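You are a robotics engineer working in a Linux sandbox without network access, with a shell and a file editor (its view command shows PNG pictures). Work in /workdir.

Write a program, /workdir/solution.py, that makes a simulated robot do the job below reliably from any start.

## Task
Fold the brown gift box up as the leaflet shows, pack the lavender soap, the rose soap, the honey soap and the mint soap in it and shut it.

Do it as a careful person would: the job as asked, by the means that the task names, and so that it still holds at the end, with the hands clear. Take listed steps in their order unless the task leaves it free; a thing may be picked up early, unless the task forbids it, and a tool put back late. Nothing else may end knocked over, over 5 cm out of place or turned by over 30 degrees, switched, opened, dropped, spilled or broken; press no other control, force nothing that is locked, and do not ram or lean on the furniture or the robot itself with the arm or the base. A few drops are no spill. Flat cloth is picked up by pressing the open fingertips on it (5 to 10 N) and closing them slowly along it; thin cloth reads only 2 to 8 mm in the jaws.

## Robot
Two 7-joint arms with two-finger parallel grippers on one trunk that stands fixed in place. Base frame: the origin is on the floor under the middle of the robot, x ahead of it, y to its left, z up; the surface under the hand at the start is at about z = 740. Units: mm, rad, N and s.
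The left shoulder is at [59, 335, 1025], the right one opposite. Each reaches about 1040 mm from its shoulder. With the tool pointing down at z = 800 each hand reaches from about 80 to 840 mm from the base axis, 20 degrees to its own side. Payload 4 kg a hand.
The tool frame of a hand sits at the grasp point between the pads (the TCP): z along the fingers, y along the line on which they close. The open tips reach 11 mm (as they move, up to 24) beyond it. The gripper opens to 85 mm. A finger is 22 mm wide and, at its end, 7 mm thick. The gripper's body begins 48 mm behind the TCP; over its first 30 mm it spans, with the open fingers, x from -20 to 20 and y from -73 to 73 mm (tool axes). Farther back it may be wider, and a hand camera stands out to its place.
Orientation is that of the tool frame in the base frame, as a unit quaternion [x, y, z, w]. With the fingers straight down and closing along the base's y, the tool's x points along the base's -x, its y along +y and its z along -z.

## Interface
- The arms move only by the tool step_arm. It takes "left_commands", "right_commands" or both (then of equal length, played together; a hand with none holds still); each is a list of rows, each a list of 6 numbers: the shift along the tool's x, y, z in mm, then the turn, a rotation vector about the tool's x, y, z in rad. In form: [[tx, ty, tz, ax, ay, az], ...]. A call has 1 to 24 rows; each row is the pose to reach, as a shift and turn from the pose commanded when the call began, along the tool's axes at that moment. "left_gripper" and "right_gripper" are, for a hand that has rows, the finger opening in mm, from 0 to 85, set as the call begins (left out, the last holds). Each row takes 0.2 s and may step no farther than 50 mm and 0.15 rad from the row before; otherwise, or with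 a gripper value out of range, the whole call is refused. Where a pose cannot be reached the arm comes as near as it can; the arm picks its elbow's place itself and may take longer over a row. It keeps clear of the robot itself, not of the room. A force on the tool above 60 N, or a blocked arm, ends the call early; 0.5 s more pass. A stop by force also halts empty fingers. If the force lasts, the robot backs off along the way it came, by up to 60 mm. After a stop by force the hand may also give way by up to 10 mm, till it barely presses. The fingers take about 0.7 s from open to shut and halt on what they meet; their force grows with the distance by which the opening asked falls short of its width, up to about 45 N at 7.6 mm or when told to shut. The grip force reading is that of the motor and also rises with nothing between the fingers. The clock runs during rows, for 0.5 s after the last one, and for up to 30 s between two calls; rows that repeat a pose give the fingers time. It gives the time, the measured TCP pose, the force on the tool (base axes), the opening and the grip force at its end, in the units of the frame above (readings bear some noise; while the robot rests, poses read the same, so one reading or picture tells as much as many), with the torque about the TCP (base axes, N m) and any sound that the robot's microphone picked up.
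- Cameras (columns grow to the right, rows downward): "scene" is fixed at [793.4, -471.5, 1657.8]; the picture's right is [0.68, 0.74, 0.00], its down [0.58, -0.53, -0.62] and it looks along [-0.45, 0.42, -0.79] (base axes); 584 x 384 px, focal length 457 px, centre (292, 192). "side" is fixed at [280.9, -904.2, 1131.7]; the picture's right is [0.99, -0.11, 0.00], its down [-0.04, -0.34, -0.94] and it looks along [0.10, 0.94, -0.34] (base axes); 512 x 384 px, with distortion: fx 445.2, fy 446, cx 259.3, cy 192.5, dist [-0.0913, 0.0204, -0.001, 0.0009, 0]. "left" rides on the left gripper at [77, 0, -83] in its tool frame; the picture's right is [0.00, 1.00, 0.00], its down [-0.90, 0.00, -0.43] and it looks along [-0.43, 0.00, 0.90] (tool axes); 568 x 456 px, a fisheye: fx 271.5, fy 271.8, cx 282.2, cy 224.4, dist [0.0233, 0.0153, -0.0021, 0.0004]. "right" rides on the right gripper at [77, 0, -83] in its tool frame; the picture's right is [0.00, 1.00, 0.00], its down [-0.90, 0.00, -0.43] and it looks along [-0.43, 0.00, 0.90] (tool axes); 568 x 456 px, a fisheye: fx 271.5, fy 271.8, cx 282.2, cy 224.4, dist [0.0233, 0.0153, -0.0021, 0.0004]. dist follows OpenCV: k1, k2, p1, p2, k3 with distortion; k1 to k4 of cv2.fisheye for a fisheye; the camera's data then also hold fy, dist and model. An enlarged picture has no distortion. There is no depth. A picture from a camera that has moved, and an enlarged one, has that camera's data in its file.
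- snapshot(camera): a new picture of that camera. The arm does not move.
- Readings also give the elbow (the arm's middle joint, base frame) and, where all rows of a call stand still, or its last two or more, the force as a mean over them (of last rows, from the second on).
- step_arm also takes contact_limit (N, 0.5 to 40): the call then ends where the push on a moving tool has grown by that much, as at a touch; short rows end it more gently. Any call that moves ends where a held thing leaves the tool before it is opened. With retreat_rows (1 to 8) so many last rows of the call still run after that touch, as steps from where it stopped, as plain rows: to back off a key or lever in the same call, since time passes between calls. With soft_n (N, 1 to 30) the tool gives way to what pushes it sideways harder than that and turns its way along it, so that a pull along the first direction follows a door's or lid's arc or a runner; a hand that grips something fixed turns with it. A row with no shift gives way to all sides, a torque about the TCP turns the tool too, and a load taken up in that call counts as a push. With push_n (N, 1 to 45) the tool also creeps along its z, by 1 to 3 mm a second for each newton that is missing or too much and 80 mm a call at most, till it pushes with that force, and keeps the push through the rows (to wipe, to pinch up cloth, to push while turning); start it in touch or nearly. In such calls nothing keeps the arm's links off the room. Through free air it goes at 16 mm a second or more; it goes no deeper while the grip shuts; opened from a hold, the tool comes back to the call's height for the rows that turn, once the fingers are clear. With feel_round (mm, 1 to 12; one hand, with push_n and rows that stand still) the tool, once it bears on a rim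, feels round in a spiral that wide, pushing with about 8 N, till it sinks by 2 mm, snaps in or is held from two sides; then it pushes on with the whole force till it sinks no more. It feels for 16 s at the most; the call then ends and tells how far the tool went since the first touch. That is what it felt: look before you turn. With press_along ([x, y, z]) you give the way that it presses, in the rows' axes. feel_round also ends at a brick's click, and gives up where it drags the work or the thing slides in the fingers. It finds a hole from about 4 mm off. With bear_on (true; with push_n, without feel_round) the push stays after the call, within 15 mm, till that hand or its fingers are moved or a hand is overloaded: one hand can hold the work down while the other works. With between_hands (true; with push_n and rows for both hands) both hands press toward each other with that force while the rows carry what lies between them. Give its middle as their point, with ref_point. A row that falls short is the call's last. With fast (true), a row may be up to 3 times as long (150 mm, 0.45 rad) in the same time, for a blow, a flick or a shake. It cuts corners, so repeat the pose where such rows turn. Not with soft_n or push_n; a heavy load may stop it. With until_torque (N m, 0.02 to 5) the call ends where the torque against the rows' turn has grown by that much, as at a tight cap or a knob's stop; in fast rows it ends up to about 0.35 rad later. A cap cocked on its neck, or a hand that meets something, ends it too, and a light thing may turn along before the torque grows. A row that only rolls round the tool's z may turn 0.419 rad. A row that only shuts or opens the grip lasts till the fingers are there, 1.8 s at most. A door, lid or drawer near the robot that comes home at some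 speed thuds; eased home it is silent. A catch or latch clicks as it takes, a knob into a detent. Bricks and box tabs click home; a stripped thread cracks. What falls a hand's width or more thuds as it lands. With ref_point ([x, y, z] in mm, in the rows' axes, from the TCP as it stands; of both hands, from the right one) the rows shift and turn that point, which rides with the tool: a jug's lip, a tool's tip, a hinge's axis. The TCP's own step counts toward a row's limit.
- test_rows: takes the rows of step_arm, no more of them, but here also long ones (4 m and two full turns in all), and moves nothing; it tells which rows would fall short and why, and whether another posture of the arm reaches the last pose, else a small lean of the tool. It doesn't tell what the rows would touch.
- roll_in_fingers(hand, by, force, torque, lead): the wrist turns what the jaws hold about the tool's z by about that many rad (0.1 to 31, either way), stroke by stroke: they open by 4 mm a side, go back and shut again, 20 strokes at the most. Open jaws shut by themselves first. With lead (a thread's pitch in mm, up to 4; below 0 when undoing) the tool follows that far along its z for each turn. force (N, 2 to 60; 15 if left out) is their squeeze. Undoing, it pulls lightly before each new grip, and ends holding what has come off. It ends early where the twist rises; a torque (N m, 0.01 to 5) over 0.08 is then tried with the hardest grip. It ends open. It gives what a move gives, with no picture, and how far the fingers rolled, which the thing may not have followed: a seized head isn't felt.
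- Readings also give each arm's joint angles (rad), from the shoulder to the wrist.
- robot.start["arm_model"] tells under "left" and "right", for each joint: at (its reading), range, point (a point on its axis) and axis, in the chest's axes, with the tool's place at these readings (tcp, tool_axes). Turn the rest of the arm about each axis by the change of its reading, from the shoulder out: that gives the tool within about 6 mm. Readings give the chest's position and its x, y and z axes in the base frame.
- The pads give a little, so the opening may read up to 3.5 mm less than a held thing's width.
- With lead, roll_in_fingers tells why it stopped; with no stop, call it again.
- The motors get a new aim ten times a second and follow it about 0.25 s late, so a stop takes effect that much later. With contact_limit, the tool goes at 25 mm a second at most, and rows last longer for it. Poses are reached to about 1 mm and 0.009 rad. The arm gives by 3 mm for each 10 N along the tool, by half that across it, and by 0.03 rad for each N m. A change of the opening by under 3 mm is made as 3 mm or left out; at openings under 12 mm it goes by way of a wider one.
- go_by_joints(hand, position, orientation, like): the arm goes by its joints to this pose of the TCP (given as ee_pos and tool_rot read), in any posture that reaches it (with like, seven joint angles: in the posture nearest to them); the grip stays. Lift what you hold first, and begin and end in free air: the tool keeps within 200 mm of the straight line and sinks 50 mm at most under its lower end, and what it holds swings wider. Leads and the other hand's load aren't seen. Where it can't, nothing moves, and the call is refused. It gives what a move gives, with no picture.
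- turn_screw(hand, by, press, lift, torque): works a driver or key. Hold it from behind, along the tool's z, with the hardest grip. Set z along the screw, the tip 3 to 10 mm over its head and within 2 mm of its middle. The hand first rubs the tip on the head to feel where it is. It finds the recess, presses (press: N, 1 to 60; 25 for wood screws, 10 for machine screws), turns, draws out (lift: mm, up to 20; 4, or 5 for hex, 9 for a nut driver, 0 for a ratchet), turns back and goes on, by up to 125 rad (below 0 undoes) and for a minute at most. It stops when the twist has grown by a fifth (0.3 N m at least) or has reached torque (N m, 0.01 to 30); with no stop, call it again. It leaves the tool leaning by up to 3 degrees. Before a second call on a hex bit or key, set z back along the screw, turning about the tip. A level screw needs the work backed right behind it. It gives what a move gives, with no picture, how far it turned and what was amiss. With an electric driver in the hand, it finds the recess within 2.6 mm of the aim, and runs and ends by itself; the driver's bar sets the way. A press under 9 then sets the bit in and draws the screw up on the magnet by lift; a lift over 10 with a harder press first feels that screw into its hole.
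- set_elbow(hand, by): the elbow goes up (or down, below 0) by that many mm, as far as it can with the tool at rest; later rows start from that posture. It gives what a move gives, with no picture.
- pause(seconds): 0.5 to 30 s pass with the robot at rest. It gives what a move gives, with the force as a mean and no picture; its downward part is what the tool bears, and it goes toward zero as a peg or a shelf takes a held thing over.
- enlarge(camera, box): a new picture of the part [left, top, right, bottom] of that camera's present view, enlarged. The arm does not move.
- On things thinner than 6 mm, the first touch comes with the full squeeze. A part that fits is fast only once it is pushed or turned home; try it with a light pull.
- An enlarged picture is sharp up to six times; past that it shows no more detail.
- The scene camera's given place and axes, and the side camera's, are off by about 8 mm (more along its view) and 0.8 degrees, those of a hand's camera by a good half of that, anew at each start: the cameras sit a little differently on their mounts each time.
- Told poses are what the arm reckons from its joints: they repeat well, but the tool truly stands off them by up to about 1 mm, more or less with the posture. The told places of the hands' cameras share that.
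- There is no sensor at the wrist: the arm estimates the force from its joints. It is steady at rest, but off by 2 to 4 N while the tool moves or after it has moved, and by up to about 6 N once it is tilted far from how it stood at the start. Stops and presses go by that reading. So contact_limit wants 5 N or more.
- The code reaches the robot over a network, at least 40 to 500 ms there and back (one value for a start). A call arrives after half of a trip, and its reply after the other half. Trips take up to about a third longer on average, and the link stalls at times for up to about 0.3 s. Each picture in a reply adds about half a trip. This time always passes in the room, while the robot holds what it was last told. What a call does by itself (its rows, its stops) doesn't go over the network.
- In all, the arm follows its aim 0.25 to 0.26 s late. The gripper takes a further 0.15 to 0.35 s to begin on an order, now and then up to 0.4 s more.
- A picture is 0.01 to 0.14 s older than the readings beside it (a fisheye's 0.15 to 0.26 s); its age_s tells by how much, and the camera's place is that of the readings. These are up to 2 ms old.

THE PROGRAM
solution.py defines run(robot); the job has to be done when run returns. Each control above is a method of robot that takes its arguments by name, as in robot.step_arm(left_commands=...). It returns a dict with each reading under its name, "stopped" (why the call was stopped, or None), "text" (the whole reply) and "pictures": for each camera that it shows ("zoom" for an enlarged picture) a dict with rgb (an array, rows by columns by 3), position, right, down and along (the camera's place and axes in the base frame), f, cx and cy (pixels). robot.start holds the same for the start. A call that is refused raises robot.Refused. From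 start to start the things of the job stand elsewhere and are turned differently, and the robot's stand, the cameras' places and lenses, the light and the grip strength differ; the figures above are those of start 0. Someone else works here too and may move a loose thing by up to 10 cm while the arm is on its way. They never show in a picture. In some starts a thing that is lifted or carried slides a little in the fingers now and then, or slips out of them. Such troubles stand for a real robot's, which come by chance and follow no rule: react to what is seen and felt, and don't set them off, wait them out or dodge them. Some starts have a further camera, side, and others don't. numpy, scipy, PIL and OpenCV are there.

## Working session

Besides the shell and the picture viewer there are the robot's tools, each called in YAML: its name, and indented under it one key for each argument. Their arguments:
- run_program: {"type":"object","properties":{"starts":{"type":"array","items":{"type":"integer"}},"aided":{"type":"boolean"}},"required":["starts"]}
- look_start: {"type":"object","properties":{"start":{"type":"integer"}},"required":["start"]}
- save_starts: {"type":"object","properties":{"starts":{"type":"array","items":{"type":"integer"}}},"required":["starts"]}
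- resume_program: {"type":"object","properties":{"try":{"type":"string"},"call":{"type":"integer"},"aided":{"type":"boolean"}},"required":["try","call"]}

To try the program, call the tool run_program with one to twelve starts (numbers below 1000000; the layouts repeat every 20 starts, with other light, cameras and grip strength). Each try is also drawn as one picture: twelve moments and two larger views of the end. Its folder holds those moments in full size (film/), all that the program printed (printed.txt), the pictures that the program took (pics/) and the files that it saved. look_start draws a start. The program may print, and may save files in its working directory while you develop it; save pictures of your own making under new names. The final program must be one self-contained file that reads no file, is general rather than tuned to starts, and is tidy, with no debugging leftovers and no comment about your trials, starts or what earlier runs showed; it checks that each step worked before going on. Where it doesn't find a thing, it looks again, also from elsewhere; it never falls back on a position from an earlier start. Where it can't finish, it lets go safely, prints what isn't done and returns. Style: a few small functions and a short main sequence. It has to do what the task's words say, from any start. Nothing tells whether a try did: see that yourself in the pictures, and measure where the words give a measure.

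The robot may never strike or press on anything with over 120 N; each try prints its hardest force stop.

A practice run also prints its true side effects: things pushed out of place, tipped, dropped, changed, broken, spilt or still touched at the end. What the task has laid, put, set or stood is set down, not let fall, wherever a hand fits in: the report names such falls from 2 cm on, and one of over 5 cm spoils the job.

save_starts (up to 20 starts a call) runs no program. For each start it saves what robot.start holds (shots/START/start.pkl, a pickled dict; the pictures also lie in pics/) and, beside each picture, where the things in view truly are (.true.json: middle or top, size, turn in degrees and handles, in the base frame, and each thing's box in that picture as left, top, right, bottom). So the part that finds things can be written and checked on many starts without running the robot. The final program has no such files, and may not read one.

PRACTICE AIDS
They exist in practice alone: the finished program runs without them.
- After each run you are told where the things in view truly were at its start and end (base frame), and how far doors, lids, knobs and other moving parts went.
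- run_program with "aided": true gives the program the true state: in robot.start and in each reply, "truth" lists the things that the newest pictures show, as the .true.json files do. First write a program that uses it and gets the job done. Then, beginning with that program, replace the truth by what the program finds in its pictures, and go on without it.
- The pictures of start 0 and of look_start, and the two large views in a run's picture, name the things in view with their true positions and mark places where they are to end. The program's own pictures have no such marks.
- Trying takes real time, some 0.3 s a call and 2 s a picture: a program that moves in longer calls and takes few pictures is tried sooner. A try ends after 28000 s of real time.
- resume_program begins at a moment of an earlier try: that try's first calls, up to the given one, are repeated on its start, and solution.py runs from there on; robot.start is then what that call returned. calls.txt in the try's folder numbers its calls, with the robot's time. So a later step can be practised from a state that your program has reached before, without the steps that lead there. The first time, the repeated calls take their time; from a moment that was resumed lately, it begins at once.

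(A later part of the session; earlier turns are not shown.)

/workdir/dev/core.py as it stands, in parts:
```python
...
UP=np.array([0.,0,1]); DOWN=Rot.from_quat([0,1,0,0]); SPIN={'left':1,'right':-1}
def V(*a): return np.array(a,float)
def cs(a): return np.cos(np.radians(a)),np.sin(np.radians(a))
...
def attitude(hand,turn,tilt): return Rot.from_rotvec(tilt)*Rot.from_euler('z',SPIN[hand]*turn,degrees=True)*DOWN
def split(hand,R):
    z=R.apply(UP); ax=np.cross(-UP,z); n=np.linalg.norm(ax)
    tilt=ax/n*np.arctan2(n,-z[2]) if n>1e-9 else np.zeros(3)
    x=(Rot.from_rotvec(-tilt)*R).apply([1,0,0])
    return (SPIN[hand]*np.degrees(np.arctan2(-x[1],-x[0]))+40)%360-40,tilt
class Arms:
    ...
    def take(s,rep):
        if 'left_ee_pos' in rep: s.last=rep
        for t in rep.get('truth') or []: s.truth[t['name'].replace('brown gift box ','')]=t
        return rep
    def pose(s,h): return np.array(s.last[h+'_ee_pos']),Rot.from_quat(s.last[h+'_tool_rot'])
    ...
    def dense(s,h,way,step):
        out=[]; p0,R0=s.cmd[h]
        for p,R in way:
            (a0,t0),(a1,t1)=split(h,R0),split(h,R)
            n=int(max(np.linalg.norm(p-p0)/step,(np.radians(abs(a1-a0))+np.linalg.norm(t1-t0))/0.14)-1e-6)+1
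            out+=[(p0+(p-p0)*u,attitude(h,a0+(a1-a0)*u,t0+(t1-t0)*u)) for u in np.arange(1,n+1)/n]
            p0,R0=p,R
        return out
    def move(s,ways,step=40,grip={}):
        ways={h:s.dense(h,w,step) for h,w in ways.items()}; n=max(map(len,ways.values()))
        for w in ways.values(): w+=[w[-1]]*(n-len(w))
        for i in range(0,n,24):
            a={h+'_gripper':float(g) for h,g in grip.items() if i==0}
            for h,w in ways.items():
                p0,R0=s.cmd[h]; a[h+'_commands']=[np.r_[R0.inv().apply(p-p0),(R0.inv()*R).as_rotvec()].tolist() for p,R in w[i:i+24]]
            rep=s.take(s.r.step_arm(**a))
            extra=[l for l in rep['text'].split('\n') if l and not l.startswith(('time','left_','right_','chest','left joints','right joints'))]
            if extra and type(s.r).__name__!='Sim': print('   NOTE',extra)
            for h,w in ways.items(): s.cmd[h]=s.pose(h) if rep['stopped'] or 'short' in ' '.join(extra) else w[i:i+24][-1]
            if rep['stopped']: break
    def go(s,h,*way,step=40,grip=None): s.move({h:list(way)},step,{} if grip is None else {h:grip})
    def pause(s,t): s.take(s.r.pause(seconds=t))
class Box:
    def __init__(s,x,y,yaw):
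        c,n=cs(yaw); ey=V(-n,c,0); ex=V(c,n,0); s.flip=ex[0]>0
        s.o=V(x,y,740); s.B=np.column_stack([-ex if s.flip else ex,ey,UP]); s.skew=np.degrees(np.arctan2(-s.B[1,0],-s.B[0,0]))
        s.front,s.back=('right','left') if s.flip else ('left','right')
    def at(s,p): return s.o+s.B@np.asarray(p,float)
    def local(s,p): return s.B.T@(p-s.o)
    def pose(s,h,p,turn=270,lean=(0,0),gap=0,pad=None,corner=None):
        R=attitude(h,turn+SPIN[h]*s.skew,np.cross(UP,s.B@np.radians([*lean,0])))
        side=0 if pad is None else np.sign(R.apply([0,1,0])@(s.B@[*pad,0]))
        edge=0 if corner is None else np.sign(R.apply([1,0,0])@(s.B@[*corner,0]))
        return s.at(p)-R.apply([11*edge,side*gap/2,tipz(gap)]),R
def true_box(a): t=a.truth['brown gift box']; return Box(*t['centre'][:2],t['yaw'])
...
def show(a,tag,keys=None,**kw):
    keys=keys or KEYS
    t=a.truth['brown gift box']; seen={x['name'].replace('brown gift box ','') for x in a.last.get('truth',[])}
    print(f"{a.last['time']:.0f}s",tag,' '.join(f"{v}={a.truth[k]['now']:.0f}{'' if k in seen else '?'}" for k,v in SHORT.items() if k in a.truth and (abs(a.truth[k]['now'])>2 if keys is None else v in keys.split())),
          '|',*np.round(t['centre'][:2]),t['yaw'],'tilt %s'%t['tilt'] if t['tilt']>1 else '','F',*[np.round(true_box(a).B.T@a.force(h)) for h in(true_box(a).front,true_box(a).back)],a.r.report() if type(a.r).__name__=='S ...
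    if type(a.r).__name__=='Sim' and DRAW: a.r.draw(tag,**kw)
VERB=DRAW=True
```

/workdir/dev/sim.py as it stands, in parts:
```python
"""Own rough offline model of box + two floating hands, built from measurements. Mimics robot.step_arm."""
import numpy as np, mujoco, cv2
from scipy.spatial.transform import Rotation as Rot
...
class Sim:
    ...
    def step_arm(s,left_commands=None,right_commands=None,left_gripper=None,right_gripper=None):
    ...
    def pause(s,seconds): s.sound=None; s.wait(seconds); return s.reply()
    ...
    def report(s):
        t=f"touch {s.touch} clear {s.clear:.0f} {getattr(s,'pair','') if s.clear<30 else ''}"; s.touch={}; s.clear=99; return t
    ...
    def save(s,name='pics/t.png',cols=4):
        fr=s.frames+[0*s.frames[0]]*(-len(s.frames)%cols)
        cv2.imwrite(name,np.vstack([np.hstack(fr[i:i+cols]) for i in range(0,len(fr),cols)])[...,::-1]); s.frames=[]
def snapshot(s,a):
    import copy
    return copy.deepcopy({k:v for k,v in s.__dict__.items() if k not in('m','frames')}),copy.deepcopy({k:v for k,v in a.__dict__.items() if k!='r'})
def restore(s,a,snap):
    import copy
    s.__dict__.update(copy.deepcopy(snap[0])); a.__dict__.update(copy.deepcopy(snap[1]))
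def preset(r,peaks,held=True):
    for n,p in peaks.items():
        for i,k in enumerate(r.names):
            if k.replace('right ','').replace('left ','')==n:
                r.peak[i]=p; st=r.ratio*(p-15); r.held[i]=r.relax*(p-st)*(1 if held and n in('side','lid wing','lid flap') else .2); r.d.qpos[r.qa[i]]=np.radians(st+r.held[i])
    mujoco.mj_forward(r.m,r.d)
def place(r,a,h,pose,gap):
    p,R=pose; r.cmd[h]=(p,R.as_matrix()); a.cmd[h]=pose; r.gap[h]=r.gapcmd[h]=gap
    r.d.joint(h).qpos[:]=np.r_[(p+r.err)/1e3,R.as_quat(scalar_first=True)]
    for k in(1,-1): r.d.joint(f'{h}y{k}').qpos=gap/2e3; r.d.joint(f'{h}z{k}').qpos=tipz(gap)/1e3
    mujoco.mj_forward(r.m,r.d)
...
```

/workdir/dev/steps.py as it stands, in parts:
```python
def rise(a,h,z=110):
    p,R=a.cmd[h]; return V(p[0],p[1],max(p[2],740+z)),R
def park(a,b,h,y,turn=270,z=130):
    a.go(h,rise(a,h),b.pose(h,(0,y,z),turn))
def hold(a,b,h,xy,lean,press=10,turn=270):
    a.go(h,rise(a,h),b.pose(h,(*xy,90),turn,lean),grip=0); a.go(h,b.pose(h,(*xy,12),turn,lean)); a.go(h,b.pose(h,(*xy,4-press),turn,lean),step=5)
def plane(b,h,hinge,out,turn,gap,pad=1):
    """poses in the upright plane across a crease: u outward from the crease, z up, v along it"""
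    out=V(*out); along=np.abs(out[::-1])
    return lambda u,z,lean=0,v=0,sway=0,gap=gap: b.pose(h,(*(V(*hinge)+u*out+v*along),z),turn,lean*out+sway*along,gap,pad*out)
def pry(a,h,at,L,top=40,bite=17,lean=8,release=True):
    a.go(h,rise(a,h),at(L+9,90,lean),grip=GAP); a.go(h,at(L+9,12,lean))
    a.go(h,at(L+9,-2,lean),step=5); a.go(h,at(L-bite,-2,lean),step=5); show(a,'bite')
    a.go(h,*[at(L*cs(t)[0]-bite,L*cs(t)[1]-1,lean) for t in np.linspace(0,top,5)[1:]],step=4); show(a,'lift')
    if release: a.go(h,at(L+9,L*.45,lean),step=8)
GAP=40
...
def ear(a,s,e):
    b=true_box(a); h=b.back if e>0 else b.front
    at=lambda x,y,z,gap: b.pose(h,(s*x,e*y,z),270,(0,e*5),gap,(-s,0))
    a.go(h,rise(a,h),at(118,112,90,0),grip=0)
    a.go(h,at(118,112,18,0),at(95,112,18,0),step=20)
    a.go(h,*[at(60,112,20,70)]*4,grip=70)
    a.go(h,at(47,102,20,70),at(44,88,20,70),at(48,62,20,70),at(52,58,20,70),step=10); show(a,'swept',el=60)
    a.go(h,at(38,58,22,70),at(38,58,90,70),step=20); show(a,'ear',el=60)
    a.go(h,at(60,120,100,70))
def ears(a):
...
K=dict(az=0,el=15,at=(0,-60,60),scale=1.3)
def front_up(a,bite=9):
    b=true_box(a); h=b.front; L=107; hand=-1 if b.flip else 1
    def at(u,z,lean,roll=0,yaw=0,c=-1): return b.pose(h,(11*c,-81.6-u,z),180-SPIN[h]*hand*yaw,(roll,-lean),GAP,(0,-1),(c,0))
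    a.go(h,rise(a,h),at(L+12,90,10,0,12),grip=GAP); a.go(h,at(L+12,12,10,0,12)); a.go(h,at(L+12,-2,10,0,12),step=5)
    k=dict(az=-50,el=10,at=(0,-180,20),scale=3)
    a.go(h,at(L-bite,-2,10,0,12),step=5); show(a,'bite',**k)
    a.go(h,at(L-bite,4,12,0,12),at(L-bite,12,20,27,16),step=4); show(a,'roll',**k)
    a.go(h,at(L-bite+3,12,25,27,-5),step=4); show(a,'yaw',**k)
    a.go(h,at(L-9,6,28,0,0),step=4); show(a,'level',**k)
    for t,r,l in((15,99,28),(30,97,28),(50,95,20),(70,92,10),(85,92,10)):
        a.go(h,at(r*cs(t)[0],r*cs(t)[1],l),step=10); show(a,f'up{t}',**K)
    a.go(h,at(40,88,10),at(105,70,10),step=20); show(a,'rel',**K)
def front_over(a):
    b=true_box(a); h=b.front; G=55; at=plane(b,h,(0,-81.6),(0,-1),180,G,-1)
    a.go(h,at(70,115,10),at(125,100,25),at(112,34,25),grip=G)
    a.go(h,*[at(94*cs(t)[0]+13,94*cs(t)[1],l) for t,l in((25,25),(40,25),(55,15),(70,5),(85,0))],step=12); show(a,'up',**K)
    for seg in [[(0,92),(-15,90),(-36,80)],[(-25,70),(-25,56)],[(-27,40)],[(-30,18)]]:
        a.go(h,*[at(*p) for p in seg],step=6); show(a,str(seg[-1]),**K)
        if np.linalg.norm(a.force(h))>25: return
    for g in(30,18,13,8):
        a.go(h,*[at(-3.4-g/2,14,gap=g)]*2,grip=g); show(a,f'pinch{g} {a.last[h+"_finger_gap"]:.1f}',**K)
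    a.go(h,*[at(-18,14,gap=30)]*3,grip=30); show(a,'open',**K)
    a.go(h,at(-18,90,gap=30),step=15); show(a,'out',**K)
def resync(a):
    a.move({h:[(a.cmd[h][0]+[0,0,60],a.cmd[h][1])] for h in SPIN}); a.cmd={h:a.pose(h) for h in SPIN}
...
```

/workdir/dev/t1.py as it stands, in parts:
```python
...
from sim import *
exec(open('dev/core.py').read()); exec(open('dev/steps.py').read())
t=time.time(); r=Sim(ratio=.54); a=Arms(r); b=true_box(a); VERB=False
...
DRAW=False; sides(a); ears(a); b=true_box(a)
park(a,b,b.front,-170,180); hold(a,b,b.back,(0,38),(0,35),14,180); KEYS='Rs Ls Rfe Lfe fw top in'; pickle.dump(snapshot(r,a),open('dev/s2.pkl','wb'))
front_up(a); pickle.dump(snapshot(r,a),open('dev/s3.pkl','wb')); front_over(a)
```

```bash
cd /workdir && python - <<'E'
s=open('dev/steps.py').read()
a=s.index('def front_up('); b=s.index('def front_over(')
s=s[:a]+'''def front_up(a,Y=45,X=45):
    b=true_box(a); h,k=b.front,b.back; G=55; at=plane(b,h,(0,-81.6),(0,-1),180,G)
    wall=lambda x,z,lx,ly=15,gap=0: b.pose(k,(x,Y,z),270,(lx,ly),gap)
    a.go(h,rise(a,h),at(125,90,30,X),grip=G); a.go(h,at(120,6,30,X))
    a.go(k,rise(a,k),wall(95,90,12,15,45),grip=45); a.go(k,wall(86,40,12,15,45),wall(79,20,12,15,45),step=20)
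    a.go(k,*[wall(79,12,12)]*3,grip=0); show(a,'grip',**K)
    a.go(k,wall(79,12+(328-Y)*cs(3.8)[1],12,18.8),step=6); show(a,'tip',**K)
    a.go(h,at(97,5,30,X),step=10); show(a,'under',**K)
    a.go(k,wall(79,12,12),wall(76.5,6,0),step=6); show(a,'down',**K)
    for t,r,l in((15,97,28),(30,95,28),(50,93,20),(70,92,10),(85,92,10)):
        a.go(h,at(r*cs(t)[0],r*cs(t)[1],l,X),step=10); show(a,f'up{t}',**K)
    a.go(h,at(40,88,10,X),at(105,70,10,X),step=20); show(a,'rel',**K)
    a.go(k,*[wall(76.5,12,0,15,30)]*3,grip=30); a.go(k,wall(76.5,90,0,15,30)); show(a,'let go',**K)
'''+s[b:]
s=s.replace("""    a.go(h,at(38,58,22,70),at(38,58,90,70),step=20); show(a,'ear',el=60)
    a.go(h,at(60,120,100,70))""","""    a.go(h,at(48,62,20,70),at(44,88,20,70),at(47,102,20,70),at(58,118,20,70),step=10); show(a,'ear',el=60)
    a.go(h,at(60,120,100,70))""")
open('dev/steps.py','w').write(s)
E
cat > dev/t2.py <<'E'
import time,pickle
from sim import *
exec(open('dev/core.py').read()); exec(open('dev/steps.py').read())
r=Sim(centre=(450,60),yaw=180); a=Arms(r); b=true_box(a); preset(r,{'side':128,'front ear':138,'back ear':138})
place(r,a,b.back,b.pose(b.back,(0,100,120)),0); place(r,a,b.front,b.pose(b.front,(0,-170,130),180),0); a.pause(.5)
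KEYS='Rs Ls Rfe Lfe fw top in'; K=dict(az=-35,el=15,at=(0,-20,60),scale=.9)
front_up(a); r.save()
E
python dev/t2.py
```

```text
8s grip Rs=78 Ls=74 Rfe=70 Lfe=70 fw=-0 top=-0 in=0 | 451.0 58.0 178.5  F [-0. -0.  0.] [-0. -0.  0.] touch {'right:pad>right side': 5} clear 99 
9s tip Rs=75 Ls=74 Rfe=70 Lfe=70 fw=-0 top=-0 in=-0 | 451.0 59.0 178.9 tilt 4.7 F [-0. -0.  0.] [ 0.  0. -0.] touch {'right:pad>right side': 5} clear 99 
10s under Rs=75 Ls=74 Rfe=70 Lfe=70 fw=-0 top=-0 in=-0 | 451.0 59.0 178.9 tilt 4.7 F [ 0. -0.  0.] [ 0.  0. -0.] touch {'right:pad>right side': 5} clear 99 
12s down Rs=90 Ls=74 Rfe=70 Lfe=70 fw=4 top=4 in=4 | 450.0 58.0 179.0  F [ 1. -3. -1.] [ 2.  1. 16.] touch {'right:pad>right side': 13, 'left:pad>inner wall': 4} clear 99 
13s up15 Rs=89 Ls=74 Rfe=70 Lfe=70 fw=7 top=10 in=9 | 450.0 58.0 179.4  F [ 1. -2. -2.] [ 1.  2. 15.] touch {'right:pad>right side': 18, 'left:pad>inner wall': 3} clear 99 
14s up30 Rs=89 Ls=74 Rfe=70 Lfe=70 fw=8 top=28 in=10 | 450.0 58.0 179.7 tilt 2.0 F [ 1. -3. -2.] [ 1.  3. 14.] touch {'right:pad>right side': 18, 'left:pad>inner wall': 5} clear 99 
16s up50 Rs=89 Ls=74 Rfe=70 Lfe=70 fw=7 top=61 in=9 | 450.0 59.0 179.9 tilt 2.4 F [ 0. -3. -2.] [ 1.  3. 13.] touch {'right:pad>right side': 14, 'left:pad>inner wall': 3} clear 89 
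17s up70 Rs=90 Ls=74 Rfe=70 Lfe=70 fw=-0 top=27 in=-0 | 450.0 59.0 180.0  F [ 0. -0. -0.] [1. 1. 7.] touch {'right:pad>right side': 9, 'left:pad>inner wall': 3} clear 45 
18s up85 Rs=90 Ls=74 Rfe=70 Lfe=70 fw=-0 top=27 in=-0 | 450.0 59.0 180.0  F [ 0. -0. -0.] [1. 1. 7.] touch {'right:pad>right side': 13} clear 24 ('left:coup1', 'right:block')
20s rel Rs=90 Ls=74 Rfe=70 Lfe=70 fw=0 top=27 in=-0 | 449.0 59.0 180.0  F [0. 0. 0.] [1. 1. 6.] touch {'right:pad>right side': 5} clear 24 ('left:coup1', 'right:block')
22s let go Rs=74 Ls=74 Rfe=70 Lfe=70 fw=-0 top=27 in=-0 | 453.0 59.0 179.7  F [0. 0. 0.] [-0.  0. -0.] touch {'right:pad>right side': 4} clear 99 
```

View /workdir/pics/t.png

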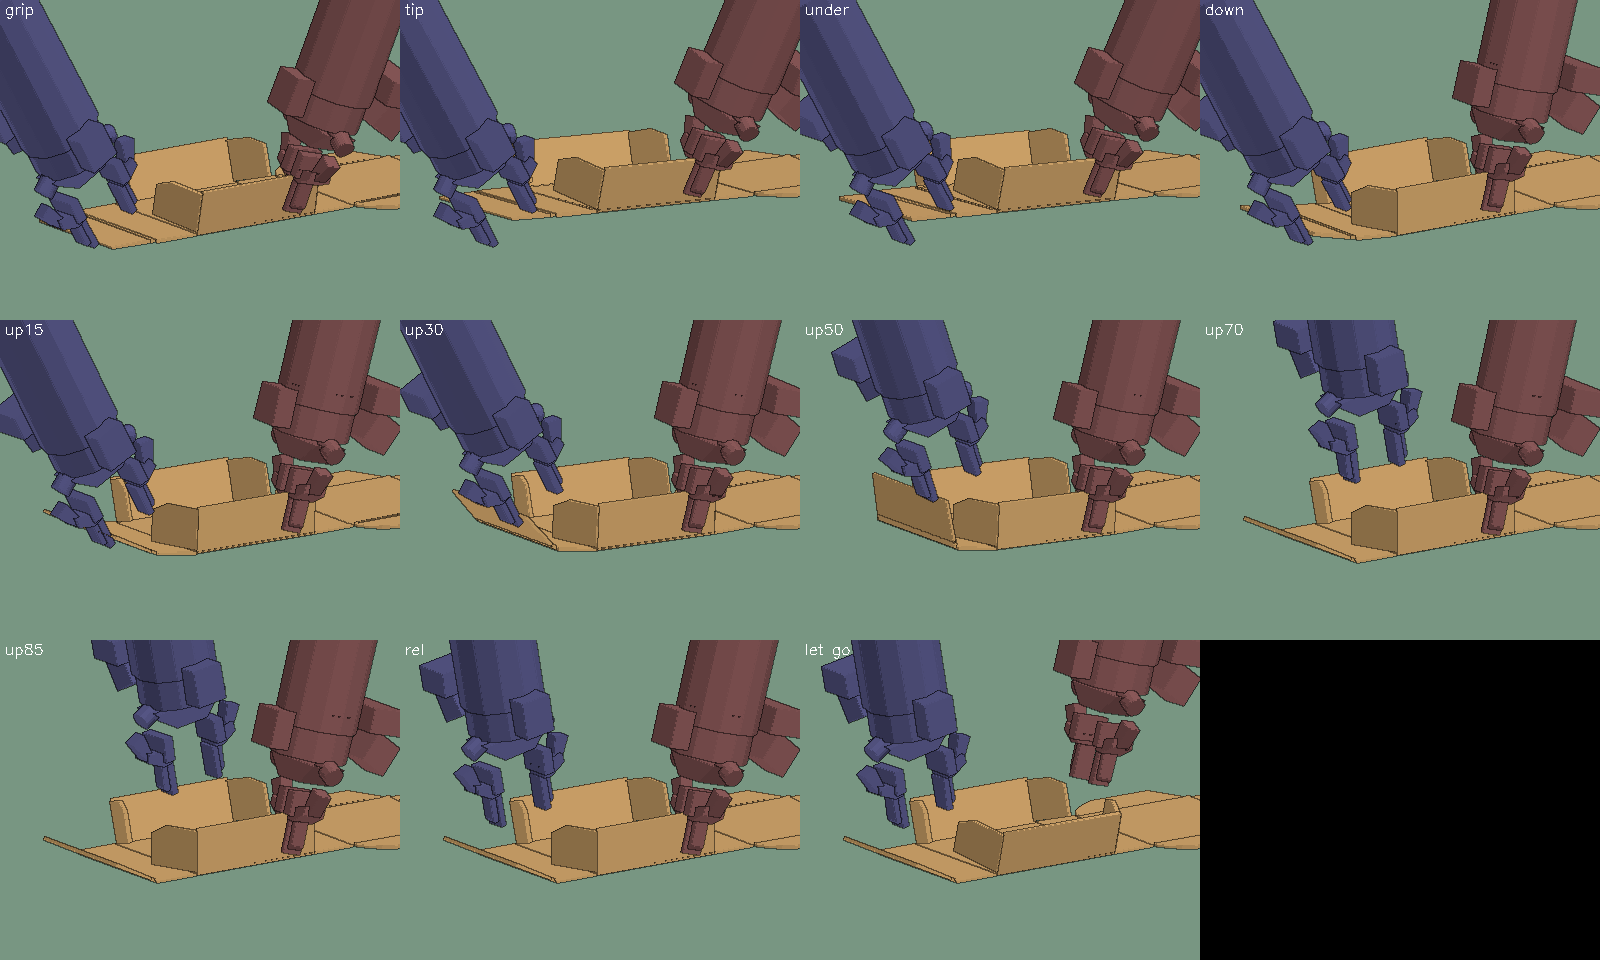

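```bash
cd /workdir && python - <<'E'
s=open('dev/steps.py').read()
s=s.replace("a.go(k,wall(79,12,12),wall(76.5,6,0),step=6)","a.go(k,wall(79,12,12),wall(80,5,22),step=6)").replace("wall(76.5,12,0,15,30)","wall(80,12,15,15,30)").replace("wall(76.5,90,0,15,30)","wall(100,90,15,15,30)")
s=s.replace("((15,97,28),(30,95,28),(50,93,20),(70,92,10),(85,92,10))","((15,97,30),(30,96,30),(50,94,25),(65,93,20))").replace("a.go(h,at(40,88,10,X),at(105,70,10,X),step=20)","a.go(h,at(75,70,20,X),at(120,45,20,X),step=20)")
open('dev/steps.py','w').write(s)
E
python dev/t2.py
```

```text
8s grip Rs=78 Ls=74 Rfe=70 Lfe=70 fw=-0 top=-0 in=0 | 451.0 58.0 178.5  F [-0. -0.  0.] [-0. -0.  0.] touch {'right:pad>right side': 5} clear 99 
9s tip Rs=75 Ls=74 Rfe=70 Lfe=70 fw=-0 top=-0 in=-0 | 451.0 59.0 178.9 tilt 4.7 F [-0. -0.  0.] [ 0.  0. -0.] touch {'right:pad>right side': 5} clear 99 
10s under Rs=75 Ls=74 Rfe=70 Lfe=70 fw=-0 top=-0 in=-0 | 451.0 59.0 178.9 tilt 4.7 F [ 0. -0.  0.] [ 0.  0. -0.] touch {'right:pad>right side': 5} clear 99 
12s down Rs=68 Ls=74 Rfe=70 Lfe=70 fw=5 top=3 in=3 | 452.0 56.0 177.4  F [-1. -3. -0.] [ 0.  0. 18.] touch {'right:pad>right side': 11, 'left:pad>inner wall': 3} clear 99 
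13s up15 Rs=68 Ls=74 Rfe=70 Lfe=70 fw=12 top=7 in=6 | 453.0 55.0 177.3  F [-0. -2. -1.] [-0.  1. 17.] touch {'right:pad>right side': 13, 'left:pad>inner wall': 3} clear 99 
14s up30 Rs=68 Ls=74 Rfe=70 Lfe=70 fw=26 top=7 in=6 | 453.0 55.0 177.2  F [-0. -2. -1.] [-0.  1. 16.] touch {'right:pad>right side': 12, 'left:pad>inner wall': 3} clear 99 
16s up50 Rs=68 Ls=73 Rfe=70 Lfe=72 fw=45 top=6 in=5 | 453.0 55.0 177.1  F [ 0. -2. -0.] [-1.  1. 15.] touch {'right:pad>right side': 12, 'left:pad>inner wall': 3} clear 99 
17s up65 Rs=68 Ls=72 Rfe=76 Lfe=78 fw=59 top=6 in=5 | 453.0 55.0 177.0  F [ 0. -2.  0.] [-1.  1. 14.] touch {'right:pad>right side': 12, 'left:pad>inner wall': 2} clear 87 
18s rel Rs=68 Ls=74 Rfe=70 Lfe=70 fw=26 top=-0 in=-0 | 453.0 55.0 177.0  F [-0.  0.  0.] [-1.  1. 14.] touch {'right:pad>right side': 12, 'left:pad>inner wall': 2} clear 87 
21s let go Rs=74 Ls=74 Rfe=70 Lfe=70 fw=26 top=-0 in=-0 | 452.0 55.0 177.0  F [-0.  0.  0.] [-0. -0. -0.] touch {'right:pad>right side': 6} clear 99 
```

```bash
cd /workdir && python - <<'E'
s=open('dev/core.py').read()
a=s.index('    def move(s,'); b=s.index('    def go(s')
s=s[:a]+'''    def move(s,ways,step=40,grip={}):
        ways={h:s.dense(h,w,step) for h,w in ways.items()}; n=max(map(len,ways.values()))
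        for w in ways.values(): w+=[w[-1]]*(n-len(w))
        i=0
        while i<n:
            a={h+'_gripper':float(g) for h,g in grip.items() if i==0}; j=min(n,i+24)
            for h,w in ways.items():
                p0,R0=s.cmd[h]; a[h+'_commands']=[np.r_[R0.inv().apply(p-p0),(R0.inv()*R).as_rotvec()].tolist() for p,R in w[i:j]]
            rep=s.take(s.r.step_arm(**a))
            extra=[l for l in rep['text'].split('\\n') if l and not l.startswith(('time','left_','right_','chest','left joints','right joints'))]
            if extra: print('   NOTE',extra,rep['stopped'])
            if rep['stopped']:
                idle={h:[s.cmd[h]] for h in SPIN if h not in ways}; s.cmd={h:s.pose(h) for h in SPIN}
                if 'left the tool' not in rep['text']: return False
                j=i+int(re.search(r'row (\\d+)',rep['text'])[1])-1
                if idle: s.move(idle,8)
                return s.move({h:w[j:] for h,w in ways.items()},step)
            for h,w in ways.items(): s.cmd[h]=s.pose(h) if 'short' in ' '.join(extra) else w[j-1]
            i=j
        return True
'''+s[b:]
s=s.replace("import numpy as np","import re\nimport numpy as np")
s=s.replace("        R=attitude(h,turn+SPIN[h]*s.skew,np.cross(UP,s.B@np.radians([*lean,0])))\n","""        R=attitude(h,turn+SPIN[h]*s.skew,V(0,0,0)); tilt=np.cross(UP,s.B@np.radians([*lean,0]))
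        for axis in R.apply([[0,1,0],[1,0,0]]): R=Rot.from_rotvec(axis*(tilt@axis))*R
""")
open('dev/core.py','w').write(s)
s=open('dev/steps.py').read()
s=s.replace("""    a.go(h,at(70,115,10),at(125,100,25),at(112,34,25),grip=G)
    a.go(h,*[at(94*cs(t)[0]+13,94*cs(t)[1],l) for t,l in((25,25),(40,25),(55,15),(70,5),(85,0))],step=12); show(a,'up',**K)""",
"""    a.go(h,at(125,45,25),at(118,12,30),grip=G)
    a.go(h,*[at(r*cs(t)[0],r*cs(t)[1],l) for t,r,l in((10,97,30),(30,96,30),(50,94,25),(65,93,15),(78,95,0))],step=12); show(a,'up',**K)""")
s+='''
def front(a):
    b=true_box(a); park(a,b,b.front,-170,180); front_up(a); b=true_box(a); hold(a,b,b.back,(0,38),(0,35),14,180); front_over(a)
def flatten(a,h,at,L,v=0,sway=0,peak=170,wait=8):
    k=dict(lean=15,v=v,sway=sway); r=L-10
    def arc(t):
        c,n=cs(t)
        return at(L*c,L*n-9,**k) if t<75 else at(r*c+1.5*n,4+r*n-1.5*c,**k)
    a.go(h,at(L+12,30,**k),at(L+8,6,**k),step=15)
    a.go(h,*[arc(t) for t in[20,30,45,60,*range(80,peak-5,15),peak]],step=8); show(a,'over',**K2)
    a.pause(wait)
    a.go(h,*[arc(t) for t in range(peak-15,90,-15)],at(22,L-7,**k),at(28,100,**k),step=12); show(a,'done',**K2)
K2=dict(az=20,el=25,at=(0,150,60),scale=.9)
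def lid_panels(a):
    b=true_box(a); h=b.back
    a.go(h,rise(a,h),b.pose(h,(0,330,130),180)); hold(a,b,b.front,(0,170),(0,-26),12)
    b=true_box(a); pry(a,h,plane(b,h,(0,285.6),(0,1),180,GAP),42.4,bite=11)
    b=true_box(a); flatten(a,h,plane(b,h,(0,285.6),(0,1),180,GAP),42.4)
    for s in(1,-1):
        b=true_box(a); park(a,b,h,300); hold(a,b,b.front,(-s*25,185),(0,-26),12)
        b=true_box(a); at=plane(b,h,(s*72,200),(s,0),270,GAP)
        a.go(h,at(60,110,10,60)); pry(a,h,at,43.5)
        b=true_box(a); at=plane(b,h,(s*72,200),(s,0),270,GAP)
        flatten(a,h,at,43.5,45,18)
    park(a,b,h,300)
def rim(a,b):
    h=b.front; at=lambda z: b.pose(h,(0,-86,z),270,(0,-30))
    a.go(h,rise(a,h,130),at(110),grip=0); a.go(h,at(62)); a.go(h,at(46),step=5)
K3=dict(az=0,el=10,at=(0,90,100),scale=.8)
def back_wall(a):
    b=true_box(a); h=b.back; rim(a,b)
    def at(t,up,gap):
        c,n=cs(t); return b.pose(h,(70,81.5+150*c-up*n,1.5+150*n+up*c),270,(0,30-t),gap)
    a.go(h,at(0,70,50),grip=50); a.go(h,at(0,16,50),step=20); a.go(h,*[at(0,16,0)]*3,grip=0); show(a,'wing',**K3)
    a.go(h,*[at(t,16,0) for t in range(5,56,10)],step=10); show(a,'raised',**K3)
    a.go(h,at(40,16,0),at(28,16,0),step=10); a.go(h,*[at(28,16,40)]*3,grip=40); a.go(h,at(28,80,40)); show(a,'let go',**K3)
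def shut(a):
    b=true_box(a); h=b.back
    at=lambda y,z,lean: b.pose(h,(0,y,z),180,(0,lean),0,(0,-1))
    a.go(h,rise(a,h,220),at(320,200,30),grip=0); a.go(h,at(310,30,35))
    for t,r,l in((10,180,35),(30,180,35),(50,180,30),(70,180,25),(88,180,20)):
        a.go(h,at(81.5+r*cs(t)[0]+6,r*cs(t)[1],l),step=15); show(a,f'wall{t}',**K3)
    for t in(105,120,130,140,150,160,170,176,180,183):
        c,n=cs(t); a.go(h,at(81.5+125*c+4*n,52.5+125*n-4*c,20),step=8); show(a,f'lid{t}',**K3)
    a.pause(3); a.go(h,at(-43,120,20),step=8); show(a,'off',**K3)
    a.go(b.front,rise(a,b.front),step=10); show(a,'free',**K3)
'''
open('dev/steps.py','w').write(s)
E
cat > dev/t2.py <<'E'
import time,pickle
from sim import *
exec(open('dev/core.py').read()); exec(open('dev/steps.py').read())
r=Sim(centre=(450,60),yaw=180); a=Arms(r); b=true_box(a); preset(r,{'side':128,'front ear':138,'back ear':138})
place(r,a,b.back,b.pose(b.back,(0,100,120)),0); place(r,a,b.front,b.pose(b.front,(0,-170,130),180),0); a.pause(.5)
KEYS='Rs Ls fw top in'; DRAW=False; VERB=False
front(a); pickle.dump(snapshot(r,a),open('dev/s2.pkl','wb')); KEYS='Rw Lw flap bw lid'; DRAW=VERB=True; r.report(); lid_panels(a); pickle.dump(snapshot(r,a),open('dev/s3.pkl','wb')); r.save()
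E
python dev/t2.py | tail -18
```

```text
42s pinch18 18.3 Rs=90 Ls=90 fw=89 top=94 in=75 | 448.0 60.0 179.8  F [-0.  4.  0.] [ 0.  1. 48.] 
43s pinch13 13.5 Rs=90 Ls=90 fw=89 top=97 in=78 | 448.0 60.0 179.8  F [-0.  2. -0.] [ 0.  1. 48.] 
   NOTE ['sound: click'] None
44s pinch8 9.8 Rs=89 Ls=89 fw=90 top=90 in=90 | 448.0 60.0 179.8  F [ 0. -1. -0.] [ 0.  1. 48.] 
45s open Rs=89 Ls=89 fw=90 top=90 in=90 | 448.0 60.0 179.8  F [0. 0. 0.] [ 0.  1. 48.] 
47s out Rs=89 Ls=89 fw=90 top=90 in=90 | 448.0 60.0 179.8  F [ 0.  0. -0.] [ 0.  1. 48.] 
61s bite bw=-0 lid=0 Rw=0 Lw=0 flap=-0 | 448.0 60.0 179.8  F [ 0.  0. 51.] [-0. 16.  7.] touch {'right:pad>base': 24, 'left:pad>lid': 13, 'right:pad>table': 14, 'right:pad>lid flap': 7} clear 52 
63s lift bw=-0 lid=0 Rw=0 Lw=0 flap=41 | 448.0 60.0 179.8  F [ 0. -1. 51.] [ 0. 15.  8.] touch {'right:pad>table': 8, 'left:pad>lid': 13, 'right:pad>lid flap': 9} clear 64 
71s over bw=-0 lid=0 Rw=0 Lw=0 flap=163 | 448.0 60.0 179.8  F [ 0. -1. 51.] [ 0. -0.  4.] touch {'left:pad>lid': 13, 'right:pad>lid flap': 8} clear 21 ('left:block', 'right:knuckle-1')
82s done bw=-0 lid=0 Rw=0 Lw=0 flap=97 | 448.0 60.0 179.8  F [ 0. -0. 51.] [-0. -0. -0.] touch {'left:pad>lid': 13, 'right:pad>lid flap': 3} clear 21 ('left:block', 'right:knuckle-1')
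96s bite bw=-0 lid=0 Rw=0 Lw=0 flap=97 | 448.0 60.0 179.9  F [-0.  0. 51.] [19.  0.  7.] touch {'left:pad>lid': 13, 'right:pad>table': 14, 'right:pad>right lid wing': 9} clear 37 
99s lift bw=-0 lid=0 Rw=42 Lw=0 flap=97 | 449.0 60.0 -179.8  F [-2.  0. 51.] [16.  1.  9.] touch {'right:pad>table': 7, 'left:pad>lid': 13, 'right:pad>right lid wing': 18} clear 34 
107s over bw=-0 lid=0 Rw=168 Lw=0 flap=97 | 447.0 59.0 -179.1  F [-2.  1. 51.] [ 0. -0.  6.] touch {'left:pad>lid': 25, 'right:pad>right lid wing': 17} clear 33 
118s done bw=-0 lid=0 Rw=100 Lw=0 flap=97 | 447.0 59.0 -179.1  F [-2.  1. 51.] [-0.  0. -0.] touch {'left:pad>lid': 25, 'right:pad>right lid wing': 6} clear 44 
130s bite bw=-0 lid=0 Rw=100 Lw=0 flap=97 | 447.0 59.0 -179.1  F [ 0.  0. 51.] [-19.   0.   7.] touch {'left:pad>lid': 13, 'right:pad>table': 14, 'right:pad>left lid wing': 9} clear 37 
133s lift bw=-0 lid=0 Rw=100 Lw=0 flap=97 | 446.0 59.0 -179.4  F [ 2.  0. 51.] [-0.  0. -0.] touch {'right:pad>table': 7, 'left:pad>lid': 23, 'right:pad>left lid wing': 18} clear 27 ('left:block', 'right:knuckle1')
141s over bw=-0 lid=0 Rw=100 Lw=0 flap=97 | 446.0 59.0 -179.5  F [ 2.  0. 51.] [-0.  0.  0.] touch {'left:pad>lid': 25, 'right:pad>left lid wing': 8} clear 27 ('left:block', 'right:knuckle1')
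152s done bw=-0 lid=0 Rw=100 Lw=0 flap=97 | 446.0 59.0 -179.5  F [ 1.  0. 51.] [ 0. -0. -0.] touch {'left:pad>lid': 13} clear 44 
```

```bash
cd /workdir && cat > dev/t4.py <<'E'
import time,pickle
from sim import *
exec(open('dev/core.py').read()); exec(open('dev/steps.py').read())
r=Sim(centre=(450,60),yaw=180); a=Arms(r); restore(r,a,pickle.load(open('dev/s3.pkl','rb'))); preset(r,{'lid wing':168}); a.pause(1)
KEYS='Rw Lw flap bw lid Rs Ls'; back_wall(a); shut(a); r.save(cols=5)
E
python dev/t4.py | cut -c1-260
```

```text
164s wing Rs=89 Ls=89 bw=-0 lid=0 Rw=90 Lw=100 flap=97 | 447.0 58.0 -179.3  F [-0. -2. 14.] [ 1.  1. -0.] touch {'left:pad>lid': 29, 'left:pad>wall top': 9, 'right:pad>right lid wing': 6} clear 39 
168s raised Rs=89 Ls=89 bw=10 lid=47 Rw=90 Lw=100 flap=97 | 448.0 55.0 -179.4 tilt 7.8 F [-1. -8. 13.] [ 1.  4. -1.] touch {'left:pad>wall top': 7, 'right:pad>right lid wing': 23} clear 99 
172s let go Rs=89 Ls=89 bw=-0 lid=16 Rw=100 Lw=100 flap=97 | 448.0 52.0 -179.2  F [-0. -0.  4.] [-0.  0. -0.] touch {'left:pad>wall top': 6, 'right:pad>right lid wing': 14, 'left:pad>front wall': 2} clear 99 
179s wall10 Rs=89 Ls=89 bw=1 lid=18 Rw=100 Lw=100 flap=97 | 448.0 62.0 -179.2  F [ -1. -15.   5.] [-0. 17.  5.] touch {'left:pad>front wall': 9, 'right:back>lid flap': 11, 'right:back>lid': 10} clear 99 
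181s wall30 Rs=89 Ls=89 bw=4 lid=30 Rw=100 Lw=100 flap=97 | 448.0 48.0 -179.3 tilt 6.4 F [ 0. -1. -0.] [-0.  1. -0.] touch {'left:pad>front wall': 11, 'right:back>lid': 12} clear 99 
183s wall50 Rs=89 Ls=89 bw=8 lid=44 Rw=100 Lw=100 flap=97 | 448.0 46.0 -179.3 tilt 9.3 F [-0. -1. -1.] [0. 1. 0.] touch {'left:pad>front wall': 2, 'right:back>lid': 1, 'right:fol>lid flap': 1} clear 99 
184s wall70 Rs=89 Ls=89 bw=8 lid=64 Rw=100 Lw=100 flap=97 | 448.0 43.0 -179.1 tilt 15.0 F [-0. -1. -1.] [0. 1. 0.] touch {'left:pad>front wall': 2, 'right:back>lid': 1, 'right:fol>lid flap': 1} clear 99 
186s wall88 Rs=89 Ls=89 bw=8 lid=87 Rw=99 Lw=99 flap=97 | 449.0 40.0 -178.9 tilt 20.3 F [-0. -1. -1.] [0. 1. 1.] touch {'left:pad>front wall': 2, 'right:back>lid': 1, 'right:pad>lid': 1} clear 99 
187s lid105 Rs=89 Ls=89 bw=24 lid=89 Rw=110 Lw=110 flap=97 | 450.0 41.0 -177.9 tilt 21.5 F [ 0. -3. -3.] [-0.  3.  2.] touch {'left:pad>front wall': 5, 'right:pad>lid': 5} clear 99 
189s lid120 Rs=89 Ls=89 bw=43 lid=83 Rw=122 Lw=122 flap=97 | 447.0 43.0 -179.3 tilt 21.3 F [ 0. -1.  1.] [0. 2. 2.] touch {'left:pad>front wall': 4, 'right:pad>lid': 4, 'left:pad>wall top': 2} clear 99 
190s lid130 Rs=89 Ls=89 bw=51 lid=85 Rw=129 Lw=129 flap=97 | 447.0 44.0 -179.3 tilt 22.4 F [ 0. -2.  1.] [0. 1. 2.] touch {'left:pad>wall top': 1, 'right:pad>lid': 2} clear 88 
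191s lid140 Rs=89 Ls=89 bw=64 lid=82 Rw=131 Lw=131 flap=97 | 447.0 44.0 -179.3 tilt 22.1 F [ 0. -1.  1.] [-0.  2.  2.] touch {'left:pad>wall top': 1, 'right:pad>lid': 2} clear 69 
193s lid150 Rs=89 Ls=89 bw=76 lid=80 Rw=120 Lw=120 flap=97 | 447.0 43.0 -179.3 tilt 21.5 F [ 0. -1.  2.] [-0.  1.  2.] touch {'left:pad>wall top': 1, 'right:pad>lid': 1} clear 53 
194s lid160 Rs=89 Ls=89 bw=78 lid=82 Rw=111 Lw=112 flap=97 | 447.0 52.0 -179.4  F [-0. -0.  0.] [-0.  1.  1.] touch {'left:pad>wall top': 2, 'right:pad>lid': 1, 'left:pad>front wall': 0} clear 37 
195s lid170 Rs=89 Ls=89 bw=78 lid=91 Rw=107 Lw=107 flap=97 | 447.0 52.0 -179.4  F [-0. -0.  0.] [-0.  0.  2.] touch {'left:pad>front wall': 1, 'right:pad>lid': 2} clear 23 ('left:block', 'right:knuckle-1')
196s lid176 Rs=89 Ls=89 bw=78 lid=97 Rw=103 Lw=103 flap=97 | 447.0 52.0 -179.4  F [-0. -0. -0.] [-1.  0.  1.] touch {'left:pad>front wall': 1, 'right:pad>lid': 1} clear 20 ('left:block', 'right:knuckle-1')
197s lid180 Rs=89 Ls=89 bw=78 lid=101 Rw=101 Lw=101 flap=97 | 448.0 52.0 -179.4  F [-0. -0. -0.] [-0. -0.  1.] touch {'right:pad>lid': 2} clear 20 ('left:block', 'right:knuckle-1')
198s lid183 Rs=89 Ls=89 bw=78 lid=104 Rw=101 Lw=101 flap=96 | 448.0 52.0 -179.4  F [-0.  0. -0.] [-0. -0.  1.] touch {'right:pad>lid': 1} clear 22 ('left:block', 'right:knuckle-1')
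203s off Rs=89 Ls=89 bw=66 lid=86 Rw=114 Lw=114 flap=97 | 451.0 52.0 -179.5  F [-0. -0.  0.] [-0.  0.  0.] touch {'right:pad>lid': 2, 'left:pad>front wall': 0, 'right:back>lid': 0} clear 19 ('left:block', 'right:knuckle-1')
205s free Rs=89 Ls=89 bw=66 lid=86 Rw=115 Lw=115 flap=97 | 451.0 52.0 -179.5  F [ 0. -0. -0.] [-0.  0.  1.] touch {'right:back>lid': 1} clear 20 ('left:block', 'right:knuckle-1')
```

View /workdir/pics/t.png

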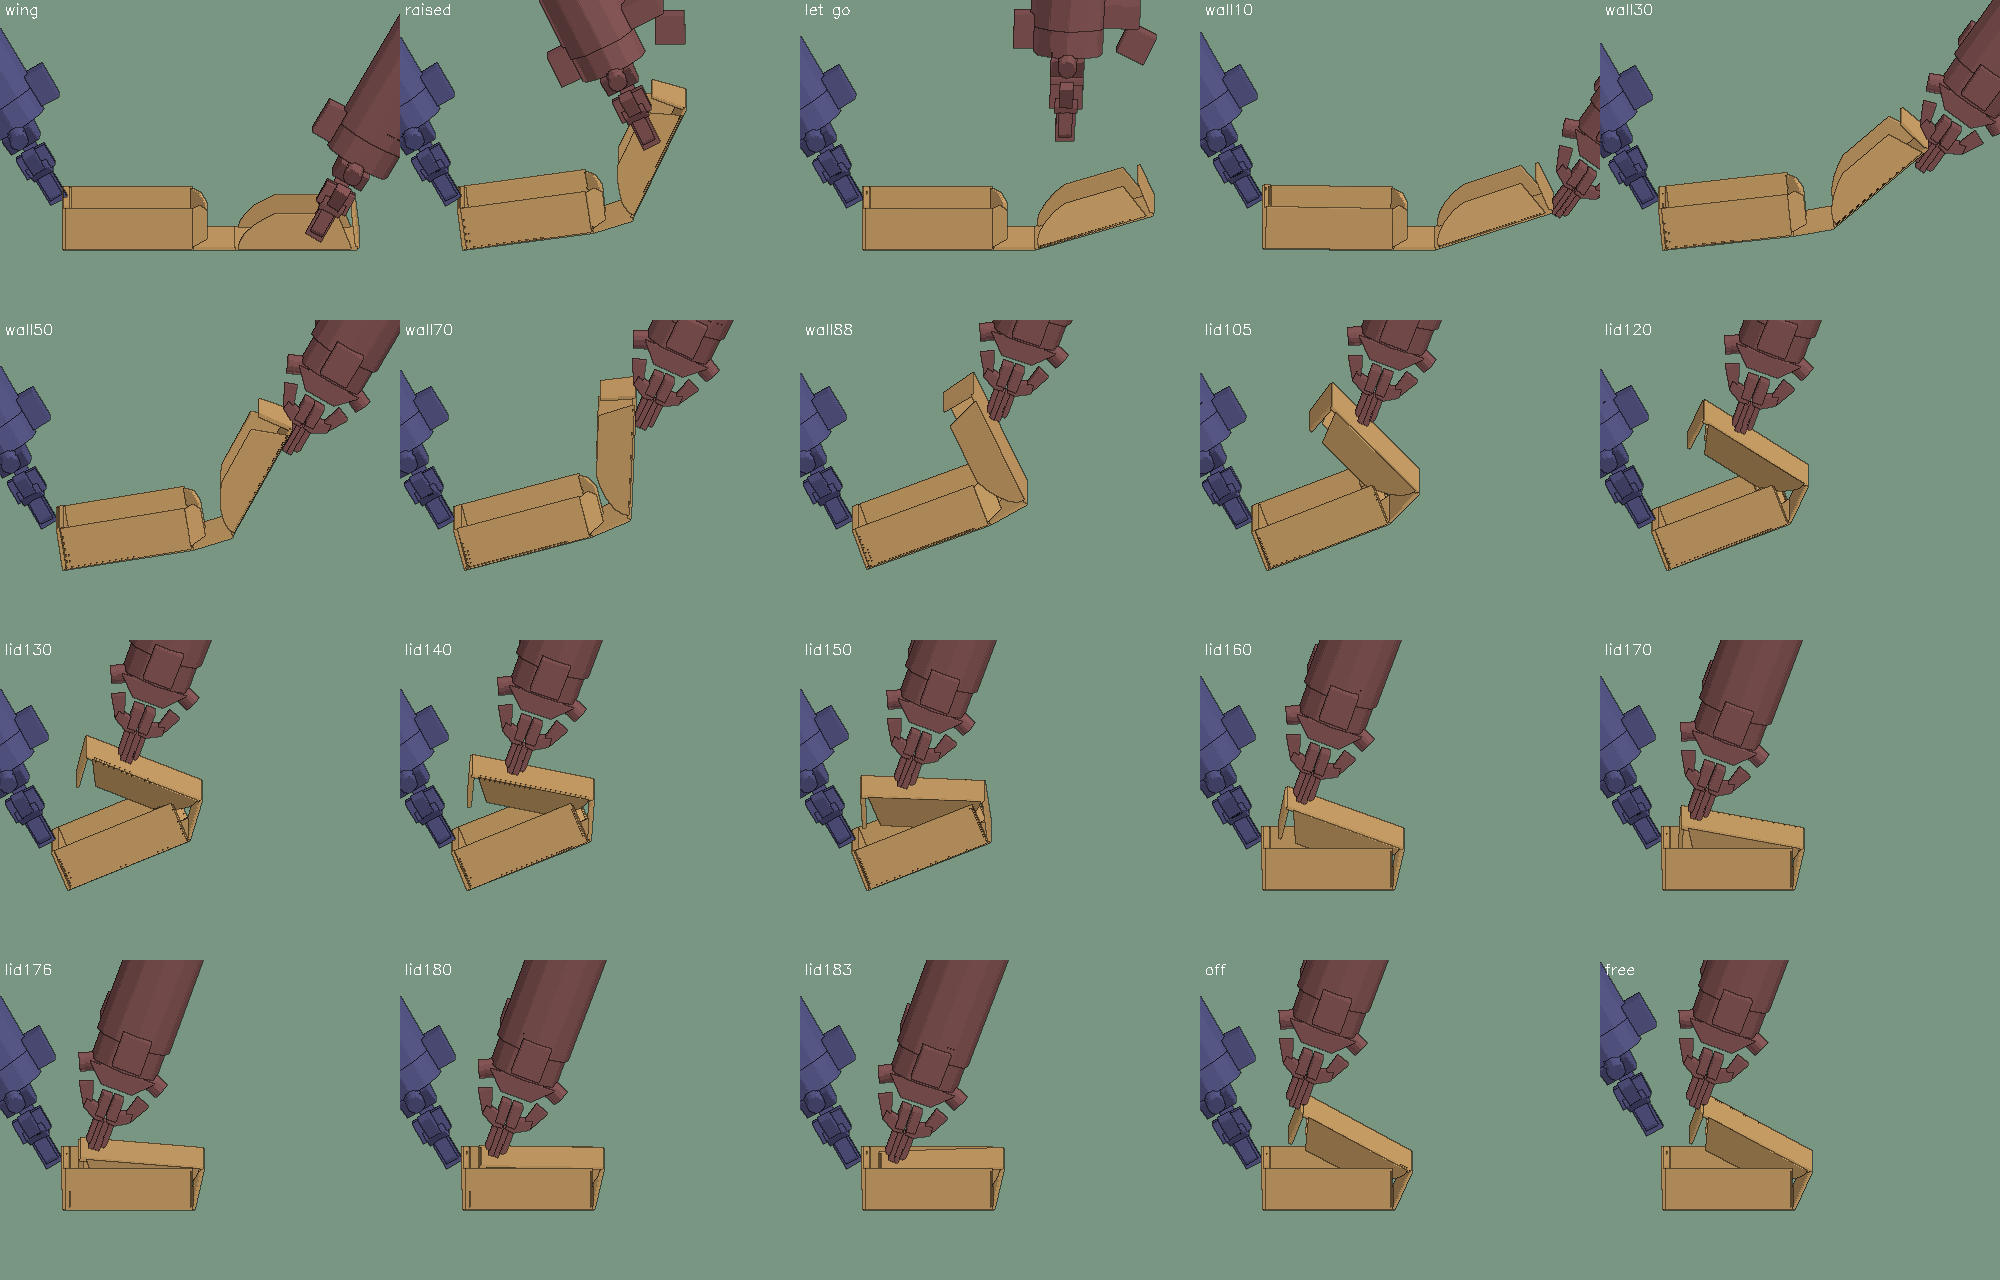

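```bash
cd /workdir && cat > dev/r1.py <<'E'
def run(robot):
    global KEYS
    a=Arms(robot); a.pause(.5); resync(a); b=true_box(a)
    KEYS='Rs Ls Rfe Lfe fw top in'
    front(a)
E
cat dev/core.py dev/steps.py dev/r1.py > solution.py
```

```text
(no output)
```

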